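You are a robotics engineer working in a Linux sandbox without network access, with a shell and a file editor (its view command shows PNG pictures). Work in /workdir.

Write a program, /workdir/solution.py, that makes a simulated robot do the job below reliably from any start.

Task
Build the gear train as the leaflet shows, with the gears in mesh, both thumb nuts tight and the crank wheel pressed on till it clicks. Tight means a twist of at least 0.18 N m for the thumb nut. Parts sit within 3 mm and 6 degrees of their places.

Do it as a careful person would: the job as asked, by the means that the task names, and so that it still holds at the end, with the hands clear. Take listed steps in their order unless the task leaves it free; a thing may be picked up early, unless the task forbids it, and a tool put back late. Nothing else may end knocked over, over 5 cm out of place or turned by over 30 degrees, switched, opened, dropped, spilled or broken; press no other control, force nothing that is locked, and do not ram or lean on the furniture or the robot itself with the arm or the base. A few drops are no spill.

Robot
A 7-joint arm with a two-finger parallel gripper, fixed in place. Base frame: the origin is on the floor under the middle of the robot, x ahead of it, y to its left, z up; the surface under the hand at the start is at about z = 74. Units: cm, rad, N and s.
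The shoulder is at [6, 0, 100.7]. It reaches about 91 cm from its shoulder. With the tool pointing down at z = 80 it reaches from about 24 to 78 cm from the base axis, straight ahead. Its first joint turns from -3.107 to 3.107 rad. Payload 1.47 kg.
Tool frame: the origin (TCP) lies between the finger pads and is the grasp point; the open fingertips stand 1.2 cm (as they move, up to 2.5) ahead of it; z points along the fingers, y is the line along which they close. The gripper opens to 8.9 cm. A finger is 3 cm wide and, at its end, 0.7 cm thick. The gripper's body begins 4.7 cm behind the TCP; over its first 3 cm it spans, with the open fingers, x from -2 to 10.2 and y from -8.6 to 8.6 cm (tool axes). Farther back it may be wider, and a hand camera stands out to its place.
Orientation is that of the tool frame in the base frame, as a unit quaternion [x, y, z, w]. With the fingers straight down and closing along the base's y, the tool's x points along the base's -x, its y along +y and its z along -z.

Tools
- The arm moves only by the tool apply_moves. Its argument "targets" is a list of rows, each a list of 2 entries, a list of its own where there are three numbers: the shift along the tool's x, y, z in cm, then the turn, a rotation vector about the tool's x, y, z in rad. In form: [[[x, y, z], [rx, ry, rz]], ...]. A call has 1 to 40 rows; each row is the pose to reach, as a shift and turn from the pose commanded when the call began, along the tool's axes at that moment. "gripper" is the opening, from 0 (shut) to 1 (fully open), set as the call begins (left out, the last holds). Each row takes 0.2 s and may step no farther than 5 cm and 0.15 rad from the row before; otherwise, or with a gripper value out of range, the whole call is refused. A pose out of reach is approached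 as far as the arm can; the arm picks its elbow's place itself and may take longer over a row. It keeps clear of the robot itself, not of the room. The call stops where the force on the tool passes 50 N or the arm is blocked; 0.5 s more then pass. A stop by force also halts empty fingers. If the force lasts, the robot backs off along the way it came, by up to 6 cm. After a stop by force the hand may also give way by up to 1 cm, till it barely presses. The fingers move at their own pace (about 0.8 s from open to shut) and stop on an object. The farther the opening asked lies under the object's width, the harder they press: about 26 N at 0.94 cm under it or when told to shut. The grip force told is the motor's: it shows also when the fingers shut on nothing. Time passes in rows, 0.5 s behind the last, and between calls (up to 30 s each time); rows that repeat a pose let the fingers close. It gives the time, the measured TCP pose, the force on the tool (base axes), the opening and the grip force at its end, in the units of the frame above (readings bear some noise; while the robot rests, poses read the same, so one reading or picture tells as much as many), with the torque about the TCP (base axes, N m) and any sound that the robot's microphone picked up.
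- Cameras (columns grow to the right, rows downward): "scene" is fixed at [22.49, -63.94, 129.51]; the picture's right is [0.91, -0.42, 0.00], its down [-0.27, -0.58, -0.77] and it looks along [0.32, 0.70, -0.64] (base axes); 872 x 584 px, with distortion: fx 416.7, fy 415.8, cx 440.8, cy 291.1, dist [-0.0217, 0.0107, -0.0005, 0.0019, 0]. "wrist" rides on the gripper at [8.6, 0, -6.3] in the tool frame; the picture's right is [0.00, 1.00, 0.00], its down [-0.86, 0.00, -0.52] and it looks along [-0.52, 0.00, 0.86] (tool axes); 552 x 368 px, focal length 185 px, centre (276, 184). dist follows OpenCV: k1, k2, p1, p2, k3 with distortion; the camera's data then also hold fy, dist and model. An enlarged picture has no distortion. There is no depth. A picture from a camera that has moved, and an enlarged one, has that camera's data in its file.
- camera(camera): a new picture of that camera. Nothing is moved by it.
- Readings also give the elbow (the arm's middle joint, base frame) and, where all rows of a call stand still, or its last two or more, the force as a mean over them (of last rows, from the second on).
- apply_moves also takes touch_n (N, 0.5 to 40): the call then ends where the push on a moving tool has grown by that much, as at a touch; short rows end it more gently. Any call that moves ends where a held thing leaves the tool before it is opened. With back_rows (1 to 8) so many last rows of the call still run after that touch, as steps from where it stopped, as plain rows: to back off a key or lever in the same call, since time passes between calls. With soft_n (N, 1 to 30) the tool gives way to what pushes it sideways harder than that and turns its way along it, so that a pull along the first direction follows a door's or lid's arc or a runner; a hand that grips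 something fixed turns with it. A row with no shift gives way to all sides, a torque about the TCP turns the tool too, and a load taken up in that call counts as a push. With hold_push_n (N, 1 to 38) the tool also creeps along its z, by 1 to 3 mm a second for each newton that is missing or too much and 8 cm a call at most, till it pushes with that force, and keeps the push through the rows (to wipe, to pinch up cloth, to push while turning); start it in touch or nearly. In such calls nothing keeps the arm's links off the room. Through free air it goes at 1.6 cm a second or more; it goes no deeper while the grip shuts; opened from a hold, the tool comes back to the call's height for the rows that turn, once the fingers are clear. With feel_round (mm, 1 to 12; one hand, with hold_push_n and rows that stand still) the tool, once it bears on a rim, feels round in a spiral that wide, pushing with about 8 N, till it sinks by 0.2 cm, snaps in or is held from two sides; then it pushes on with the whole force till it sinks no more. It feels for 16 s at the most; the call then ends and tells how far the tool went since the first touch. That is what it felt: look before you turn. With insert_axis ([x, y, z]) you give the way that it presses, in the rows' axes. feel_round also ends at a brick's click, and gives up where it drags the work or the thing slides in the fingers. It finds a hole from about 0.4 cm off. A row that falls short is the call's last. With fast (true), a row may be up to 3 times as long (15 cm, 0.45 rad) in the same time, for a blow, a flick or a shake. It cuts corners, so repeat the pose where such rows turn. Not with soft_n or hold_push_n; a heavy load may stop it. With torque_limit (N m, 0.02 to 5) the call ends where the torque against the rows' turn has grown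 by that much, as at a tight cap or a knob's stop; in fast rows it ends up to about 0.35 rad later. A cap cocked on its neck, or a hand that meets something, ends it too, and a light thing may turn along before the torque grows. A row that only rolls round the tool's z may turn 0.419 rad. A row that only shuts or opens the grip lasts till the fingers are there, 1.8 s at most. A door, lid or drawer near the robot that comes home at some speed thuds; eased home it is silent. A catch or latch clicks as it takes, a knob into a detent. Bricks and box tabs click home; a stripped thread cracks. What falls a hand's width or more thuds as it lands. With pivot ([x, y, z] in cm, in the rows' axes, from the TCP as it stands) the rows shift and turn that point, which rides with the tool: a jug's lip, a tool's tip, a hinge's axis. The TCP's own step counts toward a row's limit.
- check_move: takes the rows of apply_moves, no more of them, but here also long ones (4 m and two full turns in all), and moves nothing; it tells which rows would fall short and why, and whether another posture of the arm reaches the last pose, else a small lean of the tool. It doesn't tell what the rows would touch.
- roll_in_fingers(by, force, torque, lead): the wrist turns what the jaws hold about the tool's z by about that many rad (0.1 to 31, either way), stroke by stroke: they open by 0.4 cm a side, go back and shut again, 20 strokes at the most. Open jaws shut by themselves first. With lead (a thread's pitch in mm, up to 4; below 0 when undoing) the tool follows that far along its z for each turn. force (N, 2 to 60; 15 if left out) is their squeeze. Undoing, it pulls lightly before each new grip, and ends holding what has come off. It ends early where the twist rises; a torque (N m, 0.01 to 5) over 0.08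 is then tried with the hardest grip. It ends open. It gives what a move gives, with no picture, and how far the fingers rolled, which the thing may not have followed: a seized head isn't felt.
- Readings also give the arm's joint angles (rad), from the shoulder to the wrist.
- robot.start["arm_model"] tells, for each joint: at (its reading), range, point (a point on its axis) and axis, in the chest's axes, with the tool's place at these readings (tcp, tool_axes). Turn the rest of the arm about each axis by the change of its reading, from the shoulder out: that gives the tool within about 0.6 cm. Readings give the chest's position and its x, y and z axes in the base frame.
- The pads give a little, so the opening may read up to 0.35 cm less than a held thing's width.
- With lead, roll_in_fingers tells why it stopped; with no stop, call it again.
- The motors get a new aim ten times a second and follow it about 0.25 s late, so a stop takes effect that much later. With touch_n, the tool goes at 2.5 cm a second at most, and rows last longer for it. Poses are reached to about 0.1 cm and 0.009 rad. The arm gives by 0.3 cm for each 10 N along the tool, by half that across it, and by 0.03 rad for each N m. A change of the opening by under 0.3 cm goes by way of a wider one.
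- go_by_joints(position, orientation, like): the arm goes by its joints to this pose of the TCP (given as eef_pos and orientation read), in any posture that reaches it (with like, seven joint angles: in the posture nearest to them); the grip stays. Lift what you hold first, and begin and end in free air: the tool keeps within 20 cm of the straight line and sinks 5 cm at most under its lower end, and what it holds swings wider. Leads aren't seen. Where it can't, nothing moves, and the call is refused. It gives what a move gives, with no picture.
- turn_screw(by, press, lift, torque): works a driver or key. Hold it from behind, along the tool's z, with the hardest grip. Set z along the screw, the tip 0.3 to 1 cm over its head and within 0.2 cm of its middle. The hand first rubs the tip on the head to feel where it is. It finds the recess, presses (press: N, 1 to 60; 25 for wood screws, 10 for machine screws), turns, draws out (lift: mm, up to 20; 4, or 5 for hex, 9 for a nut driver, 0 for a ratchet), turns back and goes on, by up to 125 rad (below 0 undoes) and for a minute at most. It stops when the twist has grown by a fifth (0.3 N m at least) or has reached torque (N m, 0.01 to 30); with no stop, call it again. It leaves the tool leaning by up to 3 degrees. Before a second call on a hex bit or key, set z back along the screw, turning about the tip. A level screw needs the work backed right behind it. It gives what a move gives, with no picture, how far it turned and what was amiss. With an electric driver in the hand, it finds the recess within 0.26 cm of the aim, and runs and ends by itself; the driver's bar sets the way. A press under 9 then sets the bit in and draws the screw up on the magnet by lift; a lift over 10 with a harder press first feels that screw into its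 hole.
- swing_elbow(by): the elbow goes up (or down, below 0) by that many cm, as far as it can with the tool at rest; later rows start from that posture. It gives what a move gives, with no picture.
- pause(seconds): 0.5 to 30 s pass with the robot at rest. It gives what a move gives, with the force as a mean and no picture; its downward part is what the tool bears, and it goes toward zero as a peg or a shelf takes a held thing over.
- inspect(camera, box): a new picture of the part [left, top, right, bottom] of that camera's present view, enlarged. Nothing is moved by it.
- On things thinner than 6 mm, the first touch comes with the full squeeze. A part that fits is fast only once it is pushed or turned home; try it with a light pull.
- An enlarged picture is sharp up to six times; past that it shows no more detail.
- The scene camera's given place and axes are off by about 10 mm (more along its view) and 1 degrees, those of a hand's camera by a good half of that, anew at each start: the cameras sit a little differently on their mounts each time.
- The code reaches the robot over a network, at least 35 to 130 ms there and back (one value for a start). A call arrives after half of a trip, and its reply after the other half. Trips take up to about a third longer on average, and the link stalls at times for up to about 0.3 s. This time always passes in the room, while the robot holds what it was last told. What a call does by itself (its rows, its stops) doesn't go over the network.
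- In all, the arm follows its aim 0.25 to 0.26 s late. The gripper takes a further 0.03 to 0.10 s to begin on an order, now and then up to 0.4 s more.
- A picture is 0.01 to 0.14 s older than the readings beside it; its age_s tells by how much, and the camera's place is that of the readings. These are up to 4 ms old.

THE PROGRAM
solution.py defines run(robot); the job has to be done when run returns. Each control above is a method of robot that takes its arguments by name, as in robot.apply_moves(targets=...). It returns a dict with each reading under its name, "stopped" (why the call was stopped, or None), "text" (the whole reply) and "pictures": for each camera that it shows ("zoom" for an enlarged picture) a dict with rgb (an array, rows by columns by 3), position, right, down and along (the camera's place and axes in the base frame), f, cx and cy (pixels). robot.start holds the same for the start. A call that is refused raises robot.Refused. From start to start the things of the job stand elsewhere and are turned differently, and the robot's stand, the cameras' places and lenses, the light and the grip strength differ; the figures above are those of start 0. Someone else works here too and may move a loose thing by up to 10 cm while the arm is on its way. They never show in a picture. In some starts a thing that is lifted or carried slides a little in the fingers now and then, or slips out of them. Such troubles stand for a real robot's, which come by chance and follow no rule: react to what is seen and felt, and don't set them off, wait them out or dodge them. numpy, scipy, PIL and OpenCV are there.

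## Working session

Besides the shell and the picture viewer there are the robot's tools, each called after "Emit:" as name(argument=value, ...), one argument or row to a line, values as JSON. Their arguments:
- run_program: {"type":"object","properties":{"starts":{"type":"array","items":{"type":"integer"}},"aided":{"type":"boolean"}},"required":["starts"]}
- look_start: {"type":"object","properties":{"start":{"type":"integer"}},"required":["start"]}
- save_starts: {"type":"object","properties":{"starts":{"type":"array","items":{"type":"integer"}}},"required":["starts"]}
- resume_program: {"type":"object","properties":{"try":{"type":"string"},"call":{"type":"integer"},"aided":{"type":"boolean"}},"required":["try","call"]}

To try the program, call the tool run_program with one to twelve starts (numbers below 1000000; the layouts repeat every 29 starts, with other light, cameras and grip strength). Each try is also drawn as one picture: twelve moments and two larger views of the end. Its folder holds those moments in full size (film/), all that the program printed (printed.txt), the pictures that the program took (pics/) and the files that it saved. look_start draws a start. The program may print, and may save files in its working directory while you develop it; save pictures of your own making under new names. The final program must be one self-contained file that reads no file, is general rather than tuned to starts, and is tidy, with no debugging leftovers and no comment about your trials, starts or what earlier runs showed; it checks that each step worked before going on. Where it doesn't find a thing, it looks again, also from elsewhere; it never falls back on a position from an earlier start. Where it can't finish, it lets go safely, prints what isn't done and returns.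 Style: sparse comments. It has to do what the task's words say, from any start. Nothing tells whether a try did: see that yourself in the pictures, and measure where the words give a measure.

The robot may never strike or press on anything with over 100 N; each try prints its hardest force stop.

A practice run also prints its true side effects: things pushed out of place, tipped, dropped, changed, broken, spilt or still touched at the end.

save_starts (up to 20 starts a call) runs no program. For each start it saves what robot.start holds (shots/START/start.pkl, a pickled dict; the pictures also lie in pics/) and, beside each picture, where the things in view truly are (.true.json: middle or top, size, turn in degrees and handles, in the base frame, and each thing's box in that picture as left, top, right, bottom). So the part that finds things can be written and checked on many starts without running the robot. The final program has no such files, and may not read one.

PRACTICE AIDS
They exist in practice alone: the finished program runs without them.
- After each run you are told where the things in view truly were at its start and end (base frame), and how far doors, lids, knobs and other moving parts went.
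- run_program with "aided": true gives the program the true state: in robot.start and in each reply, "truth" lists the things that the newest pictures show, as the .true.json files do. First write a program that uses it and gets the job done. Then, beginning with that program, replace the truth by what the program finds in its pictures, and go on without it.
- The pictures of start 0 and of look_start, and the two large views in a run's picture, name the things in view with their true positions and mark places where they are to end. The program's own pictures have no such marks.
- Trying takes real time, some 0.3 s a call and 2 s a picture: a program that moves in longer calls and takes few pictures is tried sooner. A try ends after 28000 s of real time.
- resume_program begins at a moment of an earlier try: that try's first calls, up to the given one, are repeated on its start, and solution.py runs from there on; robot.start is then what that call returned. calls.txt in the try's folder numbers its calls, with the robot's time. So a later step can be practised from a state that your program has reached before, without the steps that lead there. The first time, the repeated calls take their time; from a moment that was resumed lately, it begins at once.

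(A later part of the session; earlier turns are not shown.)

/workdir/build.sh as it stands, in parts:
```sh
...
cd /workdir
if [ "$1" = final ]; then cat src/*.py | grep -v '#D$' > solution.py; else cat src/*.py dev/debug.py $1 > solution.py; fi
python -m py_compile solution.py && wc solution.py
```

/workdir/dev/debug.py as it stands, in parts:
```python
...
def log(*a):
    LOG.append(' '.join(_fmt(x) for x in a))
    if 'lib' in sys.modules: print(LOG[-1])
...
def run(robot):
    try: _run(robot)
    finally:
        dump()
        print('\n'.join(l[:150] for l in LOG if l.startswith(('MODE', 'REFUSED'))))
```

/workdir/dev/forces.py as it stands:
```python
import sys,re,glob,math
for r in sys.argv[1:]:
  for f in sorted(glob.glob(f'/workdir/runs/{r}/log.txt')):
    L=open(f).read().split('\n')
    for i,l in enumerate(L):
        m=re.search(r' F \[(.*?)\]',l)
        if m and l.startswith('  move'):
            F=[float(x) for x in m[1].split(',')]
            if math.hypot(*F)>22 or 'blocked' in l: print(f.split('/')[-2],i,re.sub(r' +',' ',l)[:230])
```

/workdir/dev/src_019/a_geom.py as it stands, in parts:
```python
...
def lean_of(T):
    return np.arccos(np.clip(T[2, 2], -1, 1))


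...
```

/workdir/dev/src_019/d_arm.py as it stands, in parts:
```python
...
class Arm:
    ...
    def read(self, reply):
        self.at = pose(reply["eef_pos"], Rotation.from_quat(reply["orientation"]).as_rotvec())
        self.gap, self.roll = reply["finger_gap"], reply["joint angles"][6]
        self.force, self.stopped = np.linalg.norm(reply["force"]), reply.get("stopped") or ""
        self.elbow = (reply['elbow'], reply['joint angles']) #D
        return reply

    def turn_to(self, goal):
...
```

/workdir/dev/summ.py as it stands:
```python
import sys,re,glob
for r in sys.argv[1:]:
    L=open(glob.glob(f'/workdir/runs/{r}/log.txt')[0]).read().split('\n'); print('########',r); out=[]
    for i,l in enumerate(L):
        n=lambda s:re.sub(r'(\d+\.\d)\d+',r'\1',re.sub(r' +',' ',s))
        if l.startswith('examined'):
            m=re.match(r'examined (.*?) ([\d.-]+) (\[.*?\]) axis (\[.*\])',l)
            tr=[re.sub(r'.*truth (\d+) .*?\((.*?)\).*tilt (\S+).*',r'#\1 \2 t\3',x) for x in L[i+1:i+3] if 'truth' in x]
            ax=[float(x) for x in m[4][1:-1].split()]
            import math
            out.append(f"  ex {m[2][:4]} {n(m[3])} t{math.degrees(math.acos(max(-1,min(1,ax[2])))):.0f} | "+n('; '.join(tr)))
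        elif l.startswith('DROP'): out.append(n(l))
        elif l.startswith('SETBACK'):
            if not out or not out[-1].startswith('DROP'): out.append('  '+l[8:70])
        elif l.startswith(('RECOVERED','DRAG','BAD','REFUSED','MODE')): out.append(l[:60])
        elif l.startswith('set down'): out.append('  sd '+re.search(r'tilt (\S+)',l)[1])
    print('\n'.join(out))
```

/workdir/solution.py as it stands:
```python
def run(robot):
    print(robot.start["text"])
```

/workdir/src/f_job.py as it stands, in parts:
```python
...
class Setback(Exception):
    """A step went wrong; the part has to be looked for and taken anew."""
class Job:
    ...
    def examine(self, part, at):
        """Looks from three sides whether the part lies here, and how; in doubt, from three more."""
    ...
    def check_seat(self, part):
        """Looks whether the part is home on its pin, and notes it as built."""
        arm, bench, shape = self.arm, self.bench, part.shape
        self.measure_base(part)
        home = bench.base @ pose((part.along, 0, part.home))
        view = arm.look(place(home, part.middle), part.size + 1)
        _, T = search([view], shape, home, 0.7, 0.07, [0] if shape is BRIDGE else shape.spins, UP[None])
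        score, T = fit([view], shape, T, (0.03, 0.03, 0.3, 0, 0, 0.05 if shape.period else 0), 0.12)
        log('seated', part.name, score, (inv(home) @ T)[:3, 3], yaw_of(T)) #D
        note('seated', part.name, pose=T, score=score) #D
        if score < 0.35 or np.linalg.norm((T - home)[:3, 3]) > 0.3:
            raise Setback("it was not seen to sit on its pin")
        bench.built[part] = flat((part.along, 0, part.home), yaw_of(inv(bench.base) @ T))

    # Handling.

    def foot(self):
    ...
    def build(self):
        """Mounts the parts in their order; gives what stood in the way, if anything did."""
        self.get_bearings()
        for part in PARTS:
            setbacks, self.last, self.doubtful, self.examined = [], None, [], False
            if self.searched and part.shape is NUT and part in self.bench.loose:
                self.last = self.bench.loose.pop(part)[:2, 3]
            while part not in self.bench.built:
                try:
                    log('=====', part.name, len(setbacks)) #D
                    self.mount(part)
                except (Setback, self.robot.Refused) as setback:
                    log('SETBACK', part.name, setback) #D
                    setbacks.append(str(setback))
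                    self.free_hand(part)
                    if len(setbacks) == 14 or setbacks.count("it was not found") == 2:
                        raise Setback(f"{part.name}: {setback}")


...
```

View /workdir/dev/z1.png

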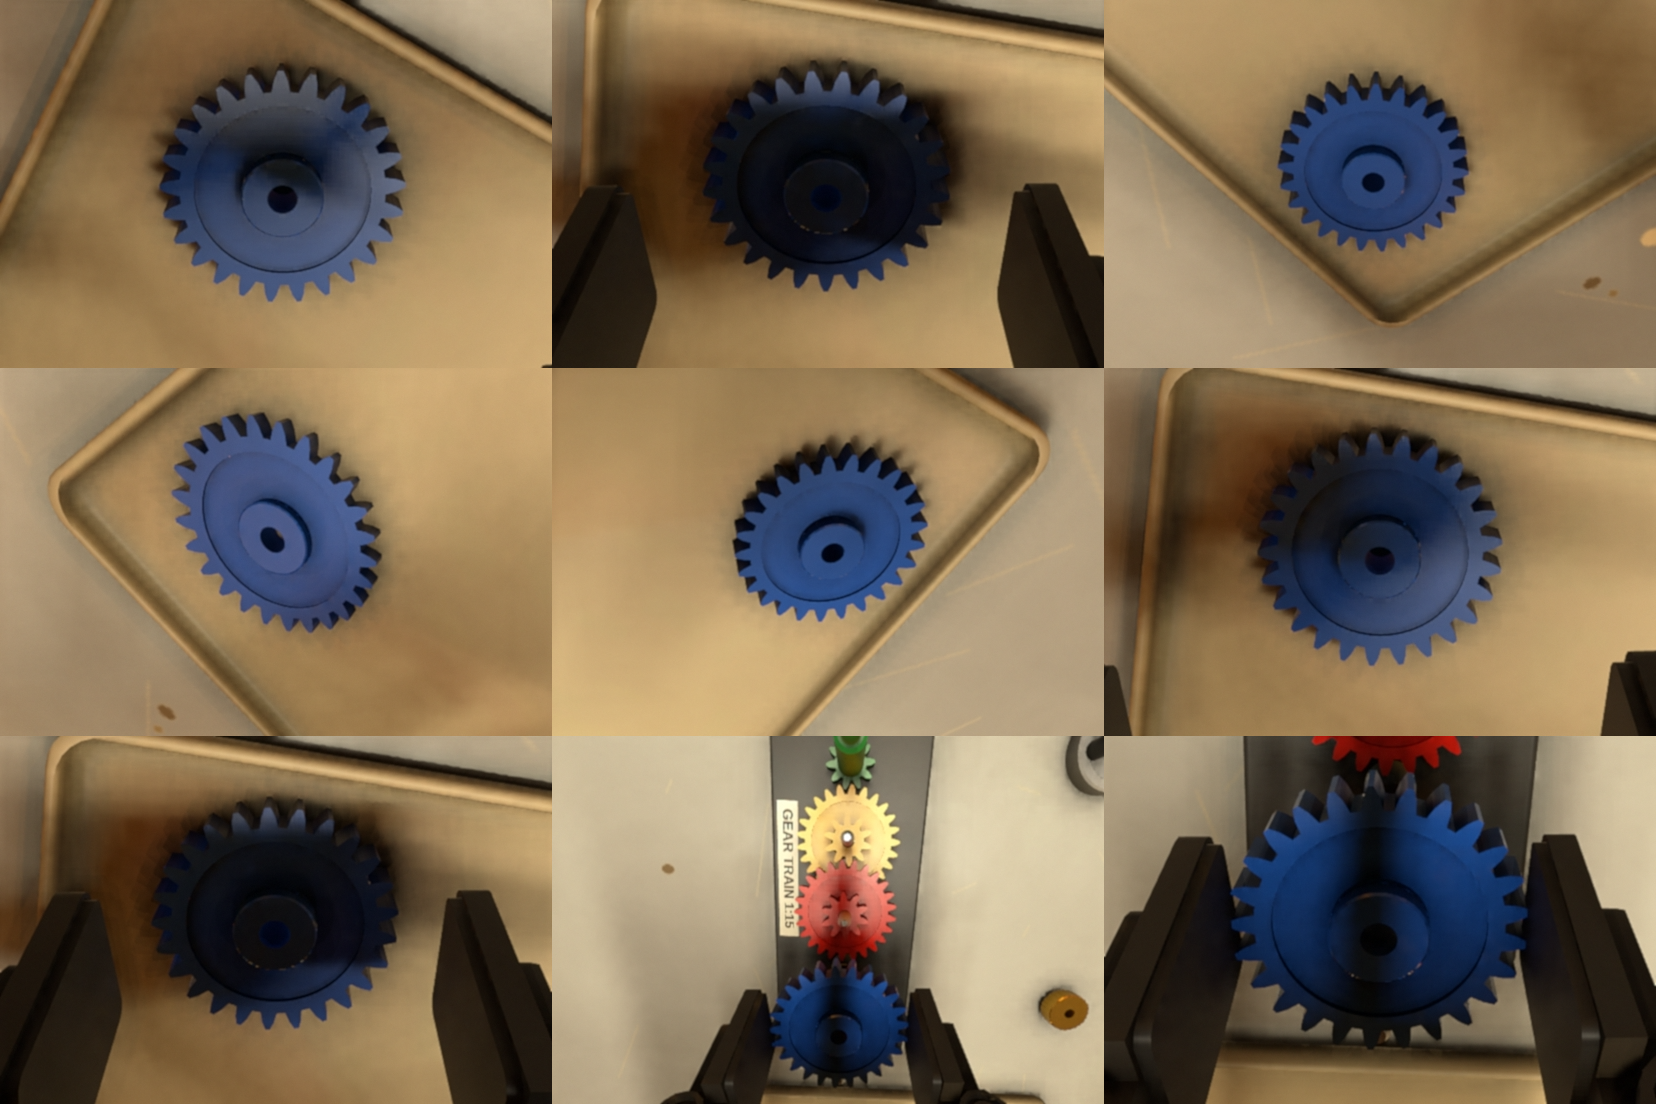

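Emit:
resume_program(
  try="024_start17",
  call=209,
  aided=true,
)

```text
start 17: the program ran to its end; ended at 306 s after 0 calls; force stops 0; side effects: none; picture: runs/026_start17/film.png
truly, at the start (base frame, cm): short spacer middle [58.0, 23.0, 74.9], turned -91.0 degrees; long spacer middle [80.8, 17.6, 74.9], turned 99.0 degrees; drive pinion middle [70.5, 23.0, 77.1], turned -94.0 degrees; yellow double gear middle [46.2, 15.0, 74.9], turned 60.0 degrees; red double gear middle [46.5, 33.3, 74.9], turned 19.0 degrees; blue output gear middle [73.9, 32.2, 75.0], turned -85.0 degrees; bridge plate middle [65.6, -27.2, 74.8], turned -1.0 degrees; thumb nut middle [55.5, -11.2, 74.7], turned 67.0 degrees; thumb nut middle [77.8, -5.3, 74.7], turned 145.0 degrees; crank wheel middle [76.9, 10.1, 75.5], turned -168.0 degrees; gear train base middle [63.0, 3.0, 77.3], turned -90.0 degrees; gear tray middle [66.0, 28.0, 74.6], turned -90.0 degrees
truly, at the end (base frame, cm): long spacer middle [63.0, -2.4, 76.3], turned -179.0 degrees; drive pinion middle [63.0, 8.3, 78.1], turned -100.0 degrees; yellow double gear middle [63.0, 4.8, 76.3], turned 59.0 degrees; red double gear middle [63.0, 1.2, 77.2], turned 23.0 degrees; blue output gear middle [65.7, 32.8, 75.0], turned -85.0 degrees; bridge plate middle [65.6, -27.2, 74.8], turned -1.0 degrees; thumb nut middle [55.5, -11.2, 74.7], turned 67.0 degrees; thumb nut middle [77.8, -5.3, 74.7], turned 145.0 degrees; crank wheel middle [76.9, 10.1, 75.5], turned -168.0 degrees; gear tray middle [66.0, 28.0, 74.6], turned -90.0 degrees; gear train base middle [63.0, 3.0, 77.3], turned -90.0 degrees; gear train leaflet middle [95.0, 3.0, 87.3], turned -90.0 degrees
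t: 306.0
eef_pos: [73.48, 32.17, 77.06]
orientation: [0.991, 0.087, 0.101, -0.01]
force: [-0.7, -0.4, 0.0]
mean force: [-0.21, 0.18, 0.38]
torque: [0.01, -0.02, -0.01]
finger_gap: 0.0
finger_force: 21.5
joint angles: [0.604, 1.134, -0.288, 0.937, 0.251, 0.904, 0.192]
elbow: [30.43, 14.81, 108.58]
joints allow a turn about the tool's z of: [2.967, -3.491]
chest position: [0.02, 0.01, 100.69]
chest axes: [[1.0, 0.0, 0.0], [0.0, 1.0, 0.0], [0.0, 0.0, 1.0]]
```

```bash
cd /workdir; cp dev/final_024.py solution.py; for r in 024_start17 025_start17; do awk '$1>=46{d=$2-p; printf "%s%.1f ", ($4=="apply_moves"?"":($4=="inspect"?"I":($4=="go_by_joints"?"\n["$1"]G":"R"))), d} {p=$2}' runs/$r/calls.txt; echo; echo; done
```

```text
[46]G20.2 1.0 I0.1 1.1 1.2 1.0 I0.1 2.4 1.2 1.5 3.8 I0.2 I0.2 1.3 1.0 8.2 1.9 1.2 1.5 I0.1 I0.2 1.7 
[68]G2.7 1.8 I0.1 1.5 1.2 1.0 I0.1 2.4 1.2 1.5 4.4 I0.1 I0.2 1.2 1.0 1.0 1.0 1.0 1.0 8.2 1.0 1.2 1.0 I0.1 I0.2 1.4 
[94]G5.2 1.0 I0.1 
[97]G2.7 1.1 I0.1 
[100]G3.3 1.0 I0.1 
[103]G10.1 1.2 I0.1 2.0 1.2 1.0 I0.1 2.5 1.2 1.4 1.5 1.2 1.2 I0.1 I0.2 1.3 
[119]G4.7 1.4 I0.1 1.1 1.0 I0.1 3.8 1.0 1.2 1.6 3.0 I0.1 I0.2 1.4 1.1 1.0 1.0 1.0 1.0 1.0 1.0 5.4 1.8 1.0 I0.1 I0.2 1.4 1.0 1.0 1.0 1.0 7.3 1.4 1.2 1.0 I0.1 I0.2 1.4 
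[157]G1.6 1.0 I0.1 1.2 1.2 I0.1 3.0 1.7 1.6 3.6 I0.1 I0.3 1.4 1.0 1.0 1.0 8.2 1.0 1.2 1.2 I0.1 I0.3 1.3 
[180]G3.6 1.2 I0.1 1.4 1.2 1.0 I0.1 2.9 1.0 2.0 1.6 5.8 I0.1 I0.3 1.7 6.9 1.9 1.2 1.0 I0.1 I0.3 2.7 
[202]G2.4 1.5 I0.1 2.3 1.2 I0.1 2.4 1.7 1.4 1.2 1.3 
[213]G3.3 1.6 I0.1 
[216]G2.8 1.0 I0.1 
[219]G3.4 1.2 I0.1 
[222]G4.3 1.8 I0.1 2.0 1.2 1.0 I0.1 2.4 1.7 1.5 5.9 I0.1 I0.2 1.4 1.0 1.0 5.6 1.0 1.2 1.0 I0.1 I0.2 1.4 
[245]G5.4 1.2 I0.1 1.2 1.4 1.0 1.0 I0.1 2.4 1.2 1.6 4.2 4.0 I0.1 I0.3 1.2 1.0 1.0 5.2 1.4 1.2 I0.1 I0.2 4.7 
[269]G3.8 1.0 I0.1 5.7 1.2 1.0 I0.1 2.3 1.0 1.6 4.2 I0.1 I0.3 1.1 2.9 1.4 1.0 1.0 1.0 R60.5 R59.2 R42.8 R14.9 1.2 1.8 I0.1 I0.2 1.4 
[297]G5.4 1.5 I0.1 1.2 1.2 1.0 1.0 1.0 I0.1 2.3 1.3 1.5 2.8 I0.1 I0.2 1.1 3.1 1.0 1.0 1.0 R63.1 R59.5 R24.5 R12.5 1.2 3.2 3.0 I0.1 I0.3 1.3 
[327]G5.1 1.4 I0.1 1.7 1.2 1.0 1.0 1.0 I0.1 3.8 1.7 1.5 2.8 I0.1 I0.2 1.4 1.0 1.0 3.2 1.7 1.2 I0.1 I0.2 1.5 1.0 


[46]G15.4 1.1 I0.1 1.1 1.2 1.0 I0.1 2.3 1.2 1.6 3.8 I0.1 I0.3 1.1 1.1 8.2 1.6 1.2 1.2 I0.1 I0.2 1.7 
[68]G2.8 1.8 I0.0 1.4 1.2 I0.1 2.5 1.2 1.5 4.4 I0.2 I0.2 1.2 1.0 8.0 1.4 1.2 1.3 I0.1 I0.2 1.3 
[89]G4.6 1.3 I0.2 1.1 1.2 I0.1 3.7 1.0 1.3 1.4 3.1 I0.1 I0.2 1.3 1.0 1.0 1.0 1.0 1.0 1.1 1.0 1.0 7.3 1.0 1.2 1.0 I0.1 I0.2 1.3 
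[118]G1.7 1.2 I0.1 1.3 1.2 1.0 I0.1 2.8 1.7 1.6 3.6 I0.1 I0.2 1.5 8.1 1.0 1.2 1.2 I0.1 I0.2 1.4 
[139]G3.7 1.0 I0.2 1.2 1.2 1.0 I0.1 2.9 1.0 1.7 1.6 5.9 I0.1 I0.2 1.3 1.0 1.0 1.1 1.0 1.0 1.0 1.0 6.8 1.5 1.2 1.0 I0.1 I0.3 2.0 
[168]G2.4 1.6 I0.1 2.2 1.2 I0.1 2.4 1.7 1.6 5.8 I0.1 I0.2 1.4 1.0 5.8 1.0 1.2 1.0 I0.1 I0.3 1.4 
[189]G5.7 1.2 I0.1 1.2 1.2 1.0 1.0 I0.1 2.3 1.2 1.7 4.1 4.1 I0.1 I0.2 1.2 1.0 1.1 1.0 1.0 1.0 1.0 1.0 5.3 1.0 1.2 1.3 I0.1 I0.2 4.9 
[219]G3.7 1.6 I0.1 5.4 1.2 1.0 I0.1 2.3 1.3 1.5 4.3 I0.1 I0.2 1.1 1.0 1.1 2.9 1.2 1.0 1.0 R60.6 R59.2 R34.2 R12.2 1.2 1.2 I0.1 I0.2 1.4 
[248]G5.6 1.6 I0.1 1.2 1.2 1.0 I0.1 2.3 1.2 1.6 3.0 I0.1 I0.2 1.2 1.0 1.2 1.0 3.0 1.4 1.0 1.0 R63.6 R59.5 R23.6 R11.5 1.2 2.8 2.7 I0.1 I0.2 1.3 
[279]G5.1 1.5 I0.1 1.3 1.2 1.0 1.0 I0.1 3.5 1.8 1.5 2.9 I0.1 I0.2 1.2 3.0 1.5 1.2 I0.1 I0.2 1.4 1.2 
```

```bash
cd /workdir/runs/024_start17; ls pics | grep png | sed -n '25,45p' | tr '\n' ' '; grep -h "^seated long" ../0{19,20,25}_*/log.txt | awk '{print $4}' | sort | head -8 | tr '\n' ' '; echo; grep -h "^seated" ../0{19,20,25}_*/log.txt | sed -E 's/seated (.*) ([0-9]\.[0-9]+) \[.*/\2 \1/' | sort | head -12; python - <<'EOF'
import cv2,numpy as np,glob
fs=sorted(glob.glob('pics/*.png'))
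sel=fs[32:44]; print(sel)
ims=[cv2.resize(cv2.imread(f),None,fx=.75,fy=.75) for f in sel]
cv2.imwrite('/workdir/dev/z1.png',np.vstack([np.hstack(ims[k:k+4]) for k in (0,4,8)]))
EOF
```

```text
046_zoom.png 051_zoom.png 055_zoom.png 059_zoom.png 066_zoom.png 067_zoom.png 075_zoom.png 076_zoom.png 081_zoom.png 086_zoom.png 093_zoom.png 094_zoom.png 107_zoom.png 108_zoom.png 113_zoom.png 116_zoom.png 120_zoom.png 124_zoom.png 128_zoom.png 136_zoom.png 137_zoom.png 0.566 0.579 0.602 0.621 0.623 0.625 0.629 0.630 
0.486 bridge plate
0.533 red double gear
0.547 yellow double gear
0.550 bridge plate
0.553 red double gear
0.555 red double gear
0.558 yellow double gear
0.558 yellow double gear
0.564 bridge plate
0.564 yellow double gear
0.566 long spacer
0.570 bridge plate
['pics/081_zoom.png', 'pics/086_zoom.png', 'pics/093_zoom.png', 'pics/094_zoom.png', 'pics/107_zoom.png', 'pics/108_zoom.png', 'pics/113_zoom.png', 'pics/116_zoom.png', 'pics/120_zoom.png', 'pics/124_zoom.png', 'pics/128_zoom.png', 'pics/136_zoom.png']
```

View /workdir/dev/z1.png

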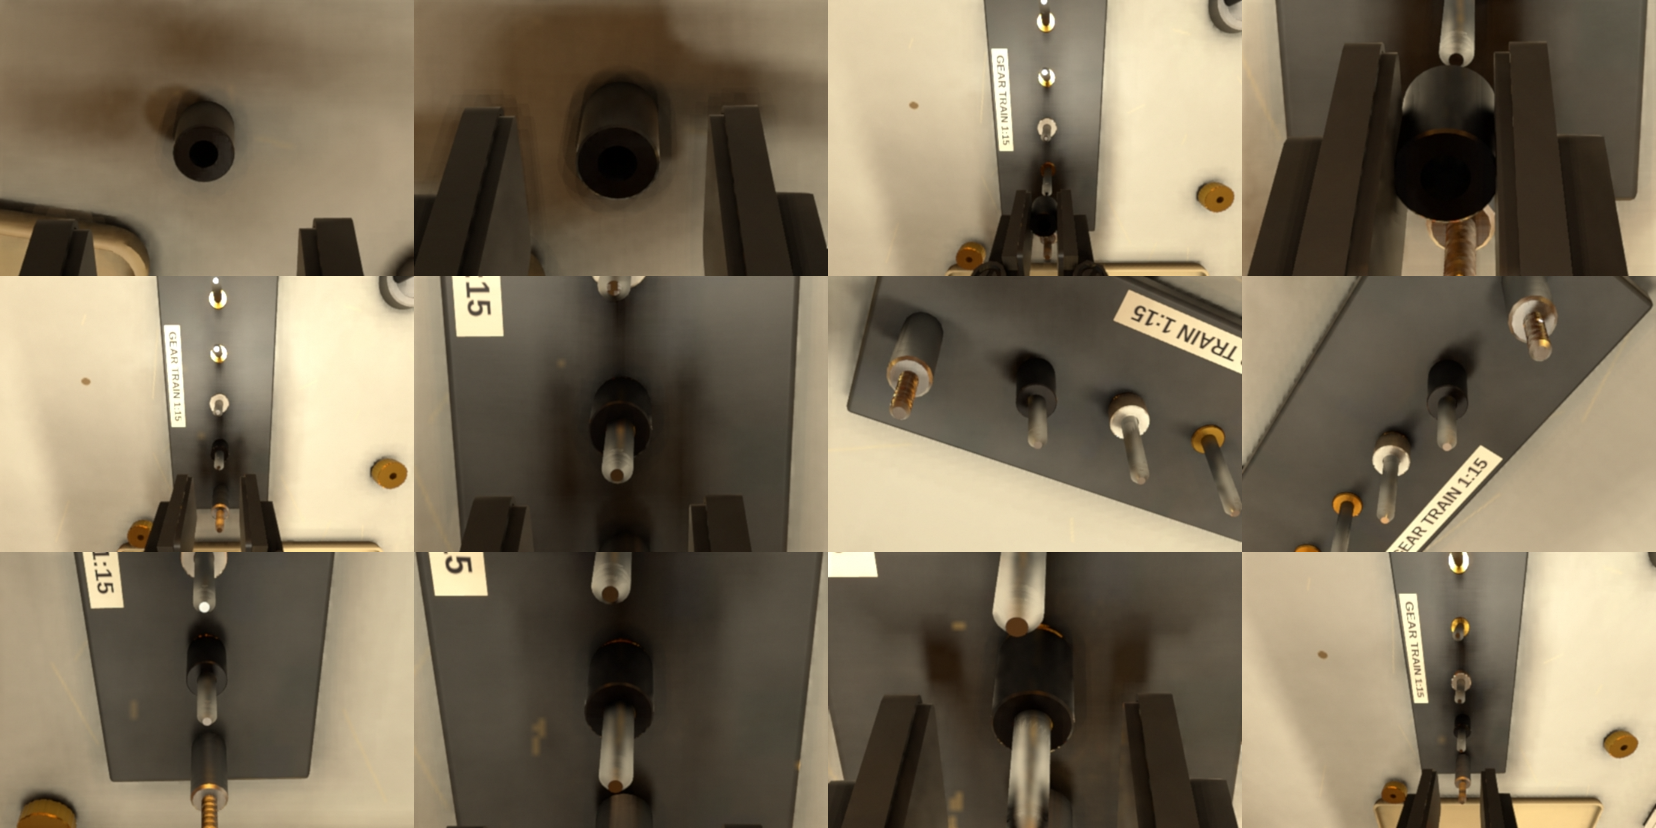

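```bash
cd /workdir; python - <<'EOF'
def sub(f,a,b,n=1):
    s=open(f).read(); assert s.count(a)==n,(f,a,s.count(a)); open(f,'w').write(s.replace(a,b))
sub('src/f_job.py','''        if score < 0.35 or np.linalg.norm((T - home)[:3, 3]) > 0.3:
            raise Setback("it was not seen to sit on its pin")
''','''        if score < 0.35 or np.linalg.norm((T - home)[:3, 3]) > 0.3:
            log('SEAT IN DOUBT', part.name) #D
            T = bench.loose.pop(part) if self.examine(part, home[:2, 3]) else None
            if T is None or lean_of(T) > 0.01 or np.linalg.norm((T - home)[:3, 3]) > 0.3:
                raise Setback("it was not seen to sit on its pin")
''')
sub('src/f_job.py','''                    setbacks.append(str(setback))
''','''                    print(f"{part.name}: {setback}")
                    setbacks.append(str(setback))
''')
sub('src/d_arm.py','''        self.elbow = (reply['elbow'], reply['joint angles']) #D
''','''        self.elbow = (reply['elbow'], reply['joint angles']) #D
        if self.stopped and not any(k in self.stopped for k in ('as much as was asked', 'twist', 'torque asked')): log('STOP', self.at[:3, 3], reply) #D
''')
sub('dev/debug.py',"l.startswith(('MODE', 'REFUSED'))","l.startswith(('MODE', 'REFUSED', 'STOP', 'SEAT'))")
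EOF
./build.sh; grep -h "^rolled" runs/025_*/log.txt | cut -c1-200 | sort -k5 | uniq -f4 | head -5
```

```text
 1541  9396 75246 solution.py
rolled [62.93 -6.61 82.45] 
rolled [62.95 -6.61 82.2 ] 
rolled [62.9  -6.61 82.22] the twist at the wrist rose to the torque asked for
```

Emit:
run_program(
  starts=[75,104,44,45,47,48,49,50,67,133],
  aided=true,
)

```text
start 75: the program ran to its end; ended at 761 s after 294 calls; force stops 0; side effects: none; picture: runs/027_start75/film.png
truly, at the start (base frame, cm): short spacer middle [58.0, 23.0, 74.9], turned -91.0 degrees; long spacer middle [80.8, 17.6, 74.9], turned 99.0 degrees; drive pinion middle [70.5, 23.0, 77.1], turned -94.0 degrees; yellow double gear middle [46.2, 15.0, 74.9], turned 60.0 degrees; red double gear middle [46.5, 33.3, 74.9], turned 19.0 degrees; blue output gear middle [73.9, 32.2, 75.0], turned -85.0 degrees; bridge plate middle [65.6, -27.2, 74.8], turned -1.0 degrees; thumb nut middle [55.5, -11.2, 74.7], turned 67.0 degrees; thumb nut middle [77.8, -5.3, 74.7], turned 145.0 degrees; crank wheel middle [76.9, 10.1, 75.5], turned -168.0 degrees; gear train base middle [63.0, 3.0, 77.3], turned -90.0 degrees; fittings tray middle [65.7, -22.2, 74.6], turned -91.0 degrees
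truly, at the end (base frame, cm): drive pinion middle [63.0, 8.4, 78.1], turned -94.0 degrees; yellow double gear middle [63.0, 4.7, 76.3], turned 55.0 degrees; red double gear middle [63.0, 1.2, 77.2], turned 25.0 degrees; blue output gear middle [63.0, -2.4, 77.9], turned -6.0 degrees; bridge plate middle [63.0, 3.0, 79.0], turned -90.0 degrees; thumb nut middle [63.0, 12.6, 80.1], turned 45.0 degrees; thumb nut middle [62.9, -6.6, 80.1], turned 63.0 degrees; crank wheel middle [63.0, 8.4, 81.5], turned -138.0 degrees; gear train base middle [63.0, 3.0, 77.3], turned -90.0 degrees; gear tray middle [66.0, 28.0, 74.6], turned -90.0 degrees; gear train leaflet middle [95.0, 3.0, 87.3], turned -90.0 degrees; fittings tray middle [65.7, -22.2, 74.6], turned -91.0 degrees
blue output gear: the fingers did not get hold of it
The gear train is built.

start 104: the program ran to its end; ended at 810 s after 319 calls; force stops 0; side effects: none; picture: runs/027_start104/film.png
truly, at the start (base frame, cm): short spacer middle [58.0, 23.0, 74.9], turned -91.0 degrees; long spacer middle [80.8, 17.6, 74.9], turned 99.0 degrees; drive pinion middle [70.5, 23.0, 77.1], turned -94.0 degrees; yellow double gear middle [46.2, 15.0, 74.9], turned 60.0 degrees; red double gear middle [46.5, 33.3, 74.9], turned 19.0 degrees; blue output gear middle [73.9, 32.2, 75.0], turned -85.0 degrees; bridge plate middle [65.6, -27.2, 74.8], turned -1.0 degrees; thumb nut middle [55.5, -11.2, 74.7], turned 67.0 degrees; thumb nut middle [77.8, -5.3, 74.7], turned 145.0 degrees; crank wheel middle [76.9, 10.1, 75.5], turned -168.0 degrees; fittings tray middle [65.7, -22.2, 74.6], turned -91.0 degrees
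truly, at the end (base frame, cm): drive pinion middle [63.0, 8.4, 78.1], turned -95.0 degrees; yellow double gear middle [63.0, 4.8, 76.3], turned 56.0 degrees; red double gear middle [63.0, 1.2, 77.2], turned 25.0 degrees; blue output gear middle [63.0, -2.5, 77.9], turned -7.0 degrees; bridge plate middle [63.0, 3.0, 79.0], turned -90.0 degrees; thumb nut middle [62.9, 12.6, 80.1], turned 45.0 degrees; thumb nut middle [63.0, -6.6, 80.1], turned 62.0 degrees; crank wheel middle [63.0, 8.4, 81.5], turned -139.0 degrees; gear train base middle [63.0, 3.0, 77.3], turned -90.0 degrees; gear tray middle [66.0, 28.0, 74.6], turned -90.0 degrees; gear train leaflet middle [95.0, 3.0, 87.3], turned -90.0 degrees; fittings tray middle [65.7, -22.2, 74.6], turned -91.0 degrees
The gear train is built.

start 44: the program ran to its end; ended at 714 s after 274 calls; force stops 0; side effects: none; picture: runs/027_start44/film.png
truly, at the start (base frame, cm): short spacer middle [61.9, 7.6, 74.5], turned 122.0 degrees; long spacer middle [68.8, 5.4, 74.9], turned -63.0 degrees; drive pinion middle [75.6, 0.7, 76.7], turned 174.0 degrees; yellow double gear middle [38.9, 15.9, 74.9], turned 25.0 degrees; red double gear middle [43.1, 2.0, 74.9], turned 160.0 degrees; blue output gear middle [68.9, 22.2, 75.0], turned -85.0 degrees; bridge plate middle [61.1, -36.9, 74.8], turned -7.0 degrees; thumb nut middle [44.6, -16.9, 74.7], turned -167.0 degrees; thumb nut middle [69.9, -21.8, 74.7], turned -119.0 degrees; crank wheel middle [75.5, -15.6, 75.5], turned -119.0 degrees; gear tray middle [61.0, 18.0, 74.6], turned -90.0 degrees
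truly, at the end (base frame, cm): drive pinion middle [57.9, -1.6, 78.1], turned 173.0 degrees; yellow double gear middle [58.0, -5.3, 76.3], turned 20.0 degrees; red double gear middle [58.0, -8.8, 77.2], turned 154.0 degrees; blue output gear middle [57.9, -12.5, 77.9], turned 0.0 degrees; bridge plate middle [58.0, -7.0, 79.0], turned -90.0 degrees; thumb nut middle [57.9, 2.6, 80.1], turned 172.0 degrees; thumb nut middle [57.9, -16.6, 80.1], turned -130.0 degrees; crank wheel middle [57.9, -1.6, 81.5], turned -120.0 degrees; gear train base middle [57.9, -7.0, 77.3], turned -90.0 degrees; gear tray middle [61.0, 18.0, 74.6], turned -90.0 degrees; gear train leaflet middle [90.0, -7.0, 87.3], turned -90.0 degrees; fittings tray middle [61.7, -32.0, 74.6], turned -97.0 degrees
The gear train is built.

start 45: the program ran to its end; ended at 734 s after 277 calls; force stops 0; side effects: none; picture: runs/027_start45/film.png
truly, at the start (base frame, cm): short spacer middle [42.5, 18.4, 74.5], turned -82.0 degrees; long spacer middle [45.4, 3.7, 74.9], turned 47.0 degrees; drive pinion middle [76.6, 11.4, 76.7], turned 114.0 degrees; yellow double gear middle [53.1, 27.2, 75.3], turned -88.0 degrees; red double gear middle [61.0, 27.2, 75.3], turned -90.0 degrees; blue output gear middle [68.9, 27.2, 75.0], turned -85.0 degrees; bridge plate middle [62.0, -32.0, 74.8], turned -1.0 degrees; thumb nut middle [49.7, -16.2, 74.7], turned -25.0 degrees; thumb nut middle [59.7, -23.0, 75.1], turned -94.0 degrees; crank wheel middle [72.6, -10.7, 75.5], turned 137.0 degrees; gear tray middle [61.0, 23.0, 74.6], turned -90.0 degrees; gear train base middle [58.0, -2.0, 77.3], turned -90.0 degrees
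truly, at the end (base frame, cm): drive pinion middle [58.0, 3.4, 78.1], turned 146.0 degrees; yellow double gear middle [58.0, -0.2, 76.3], turned 3.0 degrees; red double gear middle [57.9, -3.8, 77.2], turned -55.0 degrees; blue output gear middle [58.0, -7.4, 77.9], turned 11.0 degrees; bridge plate middle [58.0, -2.0, 79.0], turned -90.0 degrees; thumb nut middle [57.9, -11.6, 80.1], turned -56.0 degrees; thumb nut middle [58.0, 7.6, 80.1], turned -120.0 degrees; crank wheel middle [58.0, 3.4, 81.5], turned 137.0 degrees; gear train base middle [57.9, -2.0, 77.3], turned -90.0 degrees; gear tray middle [61.0, 23.0, 74.6], turned -90.0 degrees; gear train leaflet middle [90.0, -2.0, 87.3], turned -90.0 degrees; fittings tray middle [62.0, -27.0, 74.6], turned -90.0 degrees
The gear train is built.

start 47: the program ran to its end; ended at 766 s after 290 calls; force stops 0; side effects: none; picture: runs/027_start47/film.png
truly, at the start (base frame, cm): short spacer middle [44.1, 3.8, 74.5], turned 102.0 degrees; long spacer middle [48.4, 12.9, 74.9], turned 163.0 degrees; drive pinion middle [45.8, 25.0, 76.7], turned 106.0 degrees; yellow double gear middle [38.6, 22.7, 74.9], turned 91.0 degrees; red double gear middle [75.1, 10.8, 74.9], turned 8.0 degrees; blue output gear middle [68.9, 27.2, 75.0], turned -85.0 degrees; bridge plate middle [62.0, -32.0, 74.8], turned -1.0 degrees; thumb nut middle [40.7, -6.6, 74.7], turned -92.0 degrees; thumb nut middle [74.2, -4.0, 74.7], turned 72.0 degrees; crank wheel middle [72.3, -13.6, 75.5], turned 35.0 degrees; fittings tray middle [62.0, -27.0, 74.6], turned -90.0 degrees
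truly, at the end (base frame, cm): drive pinion middle [58.0, 3.4, 78.1], turned 106.0 degrees; yellow double gear middle [58.0, -0.3, 76.3], turned 90.0 degrees; red double gear middle [58.0, -3.8, 77.2], turned 11.0 degrees; blue output gear middle [58.0, -7.5, 77.9], turned -173.0 degrees; bridge plate middle [58.0, -2.0, 79.0], turned -90.0 degrees; thumb nut middle [58.0, 7.6, 80.1], turned -114.0 degrees; thumb nut middle [58.0, -11.6, 80.1], turned 55.0 degrees; crank wheel middle [58.0, 3.4, 81.5], turned 35.0 degrees; gear train base middle [58.0, -2.0, 77.3], turned -90.0 degrees; gear tray middle [61.0, 23.0, 74.6], turned -90.0 degrees; gear train leaflet middle [90.0, -2.0, 87.3], turned -90.0 degrees; fittings tray middle [62.0, -27.0, 74.6], turned -90.0 degrees
short spacer: it slipped from the fingers
The gear train is built.
STOP [58.17 -3.87 85.41] F [1.2, -1.2, 1.5] gap 0.0 t 76.9 stopped in row 2: the held thing left the tool; the commanded pose is now the measured one

start 48: the program ran to its end; ended at 1436 s after 454 calls; force stops 0; side effects: none; picture: runs/027_start48/film.png
truly, at the start (base frame, cm): short spacer middle [47.7, 18.5, 74.5], turned -3.0 degrees; long spacer middle [45.8, 35.5, 74.9], turned -90.0 degrees; drive pinion middle [70.6, 9.3, 76.7], turned -125.0 degrees; yellow double gear middle [42.1, 9.4, 74.9], turned 85.0 degrees; red double gear middle [61.0, 27.2, 75.3], turned -90.0 degrees; blue output gear middle [68.9, 27.2, 75.0], turned -85.0 degrees; bridge plate middle [62.0, -32.0, 74.8], turned -1.0 degrees; thumb nut middle [76.6, -13.6, 74.7], turned 23.0 degrees; thumb nut middle [40.1, -10.4, 74.7], turned -119.0 degrees; crank wheel middle [75.2, -4.2, 75.5], turned 21.0 degrees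; gear tray middle [61.0, 23.0, 74.6], turned -90.0 degrees; gear train base middle [58.0, -2.0, 77.3], turned -90.0 degrees
truly, at the end (base frame, cm): drive pinion middle [57.9, 3.3, 78.1], turned -124.0 degrees; yellow double gear middle [57.9, -0.3, 76.3], turned 82.0 degrees; red double gear middle [57.8, -3.9, 77.2], turned -44.0 degrees; blue output gear middle [57.8, -7.5, 77.9], turned 6.0 degrees; bridge plate middle [57.8, -2.0, 79.0], turned -91.0 degrees; thumb nut middle [57.7, -11.7, 80.1], turned -131.0 degrees; thumb nut middle [58.0, 7.5, 80.1], turned -142.0 degrees; crank wheel middle [57.9, 3.3, 81.5], turned 20.0 degrees; gear train base middle [57.9, -2.1, 77.3], turned -91.0 degrees; gear tray middle [61.0, 23.0, 74.6], turned -90.0 degrees; gear train leaflet middle [90.0, -2.0, 87.3], turned -90.0 degrees; fittings tray middle [62.0, -27.0, 74.6], turned -90.0 degrees
yellow double gear: it was not where it had been seen
The gear train is built.

start 49: the program ran to its end; ended at 856 s after 317 calls; force stops 0; side effects: none; picture: runs/027_start49/film.png
truly, at the start (base frame, cm): short spacer middle [77.0, 3.3, 74.5], turned -82.0 degrees; long spacer middle [75.3, -8.8, 74.9], turned -86.0 degrees; drive pinion middle [39.2, 1.4, 76.7], turned -105.0 degrees; yellow double gear middle [51.2, 16.7, 75.3], turned -89.0 degrees; red double gear middle [70.2, -2.4, 74.9], turned 84.0 degrees; blue output gear middle [67.0, 16.7, 75.0], turned -85.0 degrees; bridge plate middle [62.0, -42.1, 74.8], turned 7.0 degrees; thumb nut middle [52.3, -34.3, 75.1], turned -85.0 degrees; thumb nut middle [58.5, -33.5, 75.1], turned -86.0 degrees; crank wheel middle [66.7, -32.3, 75.9], turned -150.0 degrees; gear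 tray middle [59.0, 12.5, 74.6], turned -90.0 degrees; gear train base middle [58.0, -12.0, 77.3], turned -90.0 degrees
truly, at the end (base frame, cm): drive pinion middle [58.0, -6.7, 78.1], turned -105.0 degrees; yellow double gear middle [58.0, -10.3, 76.3], turned 2.0 degrees; red double gear middle [58.0, -13.9, 77.2], turned 89.0 degrees; blue output gear middle [58.0, -17.4, 77.9], turned -176.0 degrees; bridge plate middle [58.0, -12.0, 79.0], turned -90.0 degrees; thumb nut middle [58.0, -21.6, 80.1], turned -106.0 degrees; thumb nut middle [58.0, -2.4, 80.1], turned -101.0 degrees; crank wheel middle [58.0, -6.7, 81.5], turned -149.0 degrees; gear train base middle [58.0, -12.0, 77.3], turned -90.0 degrees; gear tray middle [59.0, 12.5, 74.6], turned -90.0 degrees; gear train leaflet middle [90.0, -12.0, 87.3], turned -90.0 degrees; fittings tray middle [61.3, -37.1, 74.6], turned -82.0 degrees
The gear train is built.

start 50: the program ran to its end; ended at 1029 s after 359 calls; force stops 0; side effects: none; picture: runs/027_start50/film.png
truly, at the start (base frame, cm): short spacer middle [43.5, 4.5, 74.5], turned -40.0 degrees; long spacer middle [73.0, 3.7, 74.9], turned -125.0 degrees; drive pinion middle [76.9, 7.3, 76.7], turned 81.0 degrees; yellow double gear middle [38.6, 16.6, 74.9], turned 7.0 degrees; red double gear middle [61.0, 27.2, 75.3], turned -90.0 degrees; blue output gear middle [68.9, 27.2, 75.0], turned -85.0 degrees; bridge plate middle [61.1, -32.0, 74.8], turned -1.0 degrees; thumb nut middle [52.7, -22.9, 75.1], turned -93.0 degrees; thumb nut middle [58.9, -22.9, 75.1], turned -95.0 degrees; crank wheel middle [73.5, -5.8, 75.5], turned 130.0 degrees; gear train base middle [58.0, -2.0, 77.3], turned -90.0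 degrees; gear tray middle [61.0, 23.0, 74.6], turned -90.0 degrees
truly, at the end (base frame, cm): drive pinion middle [58.0, 3.4, 78.1], turned 100.0 degrees; yellow double gear middle [58.0, -0.2, 76.3], turned 6.0 degrees; red double gear middle [58.0, -3.9, 77.2], turned -57.0 degrees; blue output gear middle [57.9, -7.5, 77.9], turned -175.0 degrees; bridge plate middle [58.0, -2.0, 79.0], turned -90.0 degrees; thumb nut middle [57.9, -11.6, 80.1], turned -114.0 degrees; thumb nut middle [58.0, 7.6, 80.1], turned -112.0 degrees; crank wheel middle [58.0, 3.4, 81.5], turned 130.0 degrees; gear train base middle [58.0, -2.0, 77.3], turned -90.0 degrees; gear tray middle [61.0, 23.0, 74.6], turned -90.0 degrees; gear train leaflet middle [90.0, -2.0, 87.3], turned -90.0 degrees; fittings tray middle [61.1, -27.0, 74.6], turned -90.0 degrees
short spacer: it was not where it had been seen
The gear train is built.
STOP [57.92  7.55 82.32] F [0.7, -0.5, 0.3] gap 3.88 t 665.1 fingers rolled: 5.794 | strokes: 6 | stopped: it turns too hard, or the strokes slip, at

start 67: the program ran to its end; ended at 851 s after 305 calls; force stops 0; side effects: none; picture: runs/027_start67/film.png
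truly, at the start (base frame, cm): short spacer middle [46.4, 1.5, 74.5], turned -145.0 degrees; long spacer middle [45.9, -3.4, 74.9], turned 162.0 degrees; drive pinion middle [51.6, 7.3, 76.7], turned 17.0 degrees; yellow double gear middle [46.4, 26.2, 74.9], turned -3.0 degrees; red double gear middle [49.2, 16.1, 74.9], turned 17.0 degrees; blue output gear middle [73.9, 27.2, 75.0], turned -85.0 degrees; bridge plate middle [67.0, -32.0, 74.8], turned -1.0 degrees; thumb nut middle [80.7, -10.2, 74.7], turned 130.0 degrees; thumb nut middle [47.7, -15.4, 74.7], turned 166.0 degrees; crank wheel middle [78.4, 1.3, 75.5], turned -107.0 degrees; gear train base middle [63.0, -2.0, 77.3], turned -90.0 degrees; fittings tray middle [67.0, -27.0, 74.6], turned -90.0 degrees
truly, at the end (base frame, cm): drive pinion middle [63.0, 3.4, 78.1], turned 16.0 degrees; yellow double gear middle [63.0, -0.2, 76.3], turned -3.0 degrees; red double gear middle [63.0, -3.8, 77.2], turned 63.0 degrees; blue output gear middle [63.0, -7.4, 77.9], turned -179.0 degrees; bridge plate middle [63.0, -2.1, 79.0], turned -90.0 degrees; thumb nut middle [63.0, -11.6, 80.1], turned -162.0 degrees; thumb nut middle [62.9, 7.6, 80.1], turned 144.0 degrees; crank wheel middle [63.0, 3.4, 81.5], turned -67.0 degrees; gear train base middle [62.9, -2.0, 77.3], turned -90.0 degrees; gear tray middle [66.0, 23.0, 74.6], turned -90.0 degrees; gear train leaflet middle [94.4, -4.2, 87.3], turned -92.0 degrees; fittings tray middle [67.0, -27.0, 74.6], turned -90.0 degrees
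The gear train is built.

start 133: the program ran to its end; ended at 769 s after 291 calls; force stops 0; side effects: none; picture: runs/027_start133/film.png
truly, at the start (base frame, cm): short spacer middle [58.0, 23.0, 74.9], turned -91.0 degrees; long spacer middle [80.8, 17.6, 74.9], turned 99.0 degrees; drive pinion middle [70.5, 23.0, 77.1], turned -94.0 degrees; yellow double gear middle [46.2, 15.0, 74.9], turned 60.0 degrees; red double gear middle [46.5, 33.3, 74.9], turned 19.0 degrees; blue output gear middle [73.9, 32.2, 75.0], turned -85.0 degrees; bridge plate middle [65.6, -27.2, 74.8], turned -1.0 degrees; thumb nut middle [55.5, -11.2, 74.7], turned 67.0 degrees; thumb nut middle [77.8, -5.3, 74.7], turned 145.0 degrees; crank wheel middle [76.9, 10.1, 75.5], turned -168.0 degrees; fittings tray middle [65.7, -22.2, 74.6], turned -91.0 degrees; gear train base middle [63.0, 3.0, 77.3], turned -90.0 degrees
truly, at the end (base frame, cm): drive pinion middle [63.0, 8.4, 78.1], turned -63.0 degrees; yellow double gear middle [63.0, 4.8, 76.3], turned 40.0 degrees; red double gear middle [63.0, 1.2, 77.2], turned 33.0 degrees; blue output gear middle [63.0, -2.4, 77.9], turned -12.0 degrees; bridge plate middle [63.0, 3.0, 79.0], turned -90.0 degrees; thumb nut middle [63.0, 12.5, 80.1], turned 46.0 degrees; thumb nut middle [62.9, -6.7, 80.1], turned 62.0 degrees; crank wheel middle [63.0, 8.4, 81.5], turned -138.0 degrees; gear train base middle [63.0, 2.9, 77.3], turned -90.0 degrees; gear tray middle [66.0, 28.0, 74.6], turned -90.0 degrees; gear train leaflet middle [95.0, 3.0, 87.3], turned -90.0 degrees; fittings tray middle [65.7, -22.2, 74.6], turned -91.0 degrees
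The gear train is built.
```

```bash
cd /workdir; awk '/===== blue output gear 0/{f=1} /SETBACK/{f=0} f' runs/027_start75/log.txt | grep -v truth | cut -c1-250 | head -16; echo; grep "^rolled\|^STOP" runs/027_start50/log.txt | cut -c1-330; echo;  grep "^rolled\|^STOP\|^lowered\|^=====" runs/027_start48/log.txt | cut -c1-150; python dev/summ.py 027_start48; grep -h "^trays" runs/027_start67/log.txt runs/019_start38/log.txt runs/015_start9/log.txt | head -3; python dev/forces.py '027*'
```

```text
===== blue output gear 0
grip blue output gear [74.  32.2 74.4] 0.000 ([6.458 0.    0.    0.    0.2   1.4  ] back 0.639 room 0.684 cost 4.586)
  move [63.09  1.2  89.  ] 3 {} err [-0.05  0.    0.04] [-0.     0.003  0.   ] F [0.3, -0.3, -0.2] gap 6.18 t 231.2 
  move [73.56  32.122 85.   ] 4 {'gripper': np.float64(0.7640449438202248)} err [-0.05   0.008  0.15 ] [ 0.007 -0.003  0.001] F [-0.6, -0.1, -0.2] gap 6.8 t 235.9 
loose blue output gear 0.792 [73.895 32.156 74.4  ] 0.023 moved [-0.105 -0.044]
grip blue output gear [73.895 32.156 74.4  ] 0.000 ([0.175 0.    0.    0.    0.2   1.4  ] back 0.639 room 0.725 cost 4.310)
  move [73.455 32.078 85.   ] 2 {'gripper': np.float64(0.7640449438202248)} err [ 0.045 -0.018  0.03 ] [-0.001 -0.003  0.002] F [0.6, 0.5, -1.3] gap 6.8 t 238.1 
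  move [73.455 32.078 79.005] 3 {} err [ 0.045 -0.038 -0.115] [0.    0.005 0.   ] F [0.7, -0.5, 0.1] gap 6.8 t 239.6 
loose blue output gear 0.786 [73.89  32.162 74.4  ] 0.023 moved [-0.005  0.006]
  move [73.45  32.084 77.005] 8 {'touch_n': 5} err [-0.03   0.046  0.055] [-0.001 -0.003 -0.   ] F [-0.4, -0.3, 0.5] gap 6.8 t 242.0 
BAD GRIP 0.000

rolled [58.03  7.53 82.66] 
rolled [58.03  7.54 82.41] 
rolled [58.05  7.61 82.36] the twist at the wrist rose to the torque asked for
STOP [57.92  7.55 82.32] F [0.7, -0.5, 0.3] gap 3.88 t 665.1 fingers rolled: 5.794 | strokes: 6 | stopped: it turns too hard, or the strokes slip, at about 0.23 N m
rolled [57.92  7.55 82.32] it turns too hard, or the strokes slip, at about 0.23 N m
rolled [ 57.9  -11.63  82.64] 
rolled [ 57.93 -11.63  82.51] 
rolled [ 57.92 -11.58  82.54] the twist at the wrist rose to the torque asked for
rolled [ 57.8  -11.69  82.63] 
rolled [ 57.88 -11.6   82.65] the twist at the wrist rose to the torque asked for

===== short spacer 0
lowered short spacer foot 5.380 seat 1.400 entry 5.900
lowered short spacer foot 1.361 seat 1.400 entry 5.900
===== long spacer 0
lowered long spacer foot 1.410 seat 1.400 entry 5.900
===== drive pinion 0
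lowered drive pinion foot 1.400 seat 1.400 entry 5.200
===== yellow double gear 0
===== yellow double gear 1
lowered yellow double gear foot 1.390 seat 1.400 entry 5.900
===== red double gear 0
lowered red double gear foot 2.340 seat 2.350 entry 5.900
===== blue output gear 0
lowered blue output gear foot 3.300 seat 3.300 entry 5.900
===== bridge plate 0
lowered bridge plate foot 4.566 seat 4.600 entry 6.800
===== first thumb nut 0
lowered first thumb nut foot 6.410 seat 6.000 entry 6.600
lowered first thumb nut foot 5.980 seat 6.000 entry 6.600
rolled [57.99  7.55 82.58] 
rolled [58.01  7.57 82.51] 
rolled [57.97  7.57 82.46] the twist at the wrist rose to the torque asked for
rolled [57.93  7.61 82.43] the twist at the wrist rose to the torque asked for
===== second thumb nut 0
lowered second thumb nut foot 5.988 seat 6.000 entry 6.600
rolled [ 57.99 -11.64  82.67] 
rolled [ 57.99 -11.63  82.45] 
rolled [ 57.98 -11.63  82.4 ] 
rolled [ 57.94 -11.64  82.29] 
rolled [ 57.99 -11.68  82.2 ] the twist at the wrist rose to the torque asked for
rolled [ 57.91 -11.62  82.09] 
rolled [ 58.01 -11.57  81.9 ] 
rolled [ 57.74 -11.7   81.91] the twist at the wrist rose to the torque asked for
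===== crank wheel 0
lowered crank wheel foot 5.989 seat 6.000 entry 6.800
######## 027_start48
  yellow double gear it was not where it had been seen
  ex 0.00 [42.2 9.4 0. ] t0 | #48 41.3 0.5 74.9 t0
  ex 0.76 [41.3 0.5 74.0] t0 | #69 41.3 0.5 74.9 t0
  ex 0.97 [ 40.0 -10.3 74.0] t0 | #96 76.6 -13.6 74.7 t0; #96 40.1 -10.4 74.7 t0
  ex 0.93 [ 76.5 -13.6 74.0] t0 | #107 76.6 -13.6 74.7 t0; #107 57.9 7.6 80.1 t0
  ex 0.83 [75.1 -4.2 73.9] t0 | #134 75.2 -4.2 75.5 t0
trays (([65.926 22.992] 0.001) ([ 66.977 -26.958] 0.001)) leaflet ([85.235 -3.916] 1.547)
trays (([65.919 23.   ] 0.000) ([ 66.96  -26.957] 0.001)) leaflet ([84.835 -3.887] 1.546)
trays (([65.96  22.969] 0.001) ([ 67.007 -26.988] 0.000)) leaflet ([85.342 -3.9  ] 1.545)grep: runs/015_start9/log.txt: No such file or directory
```

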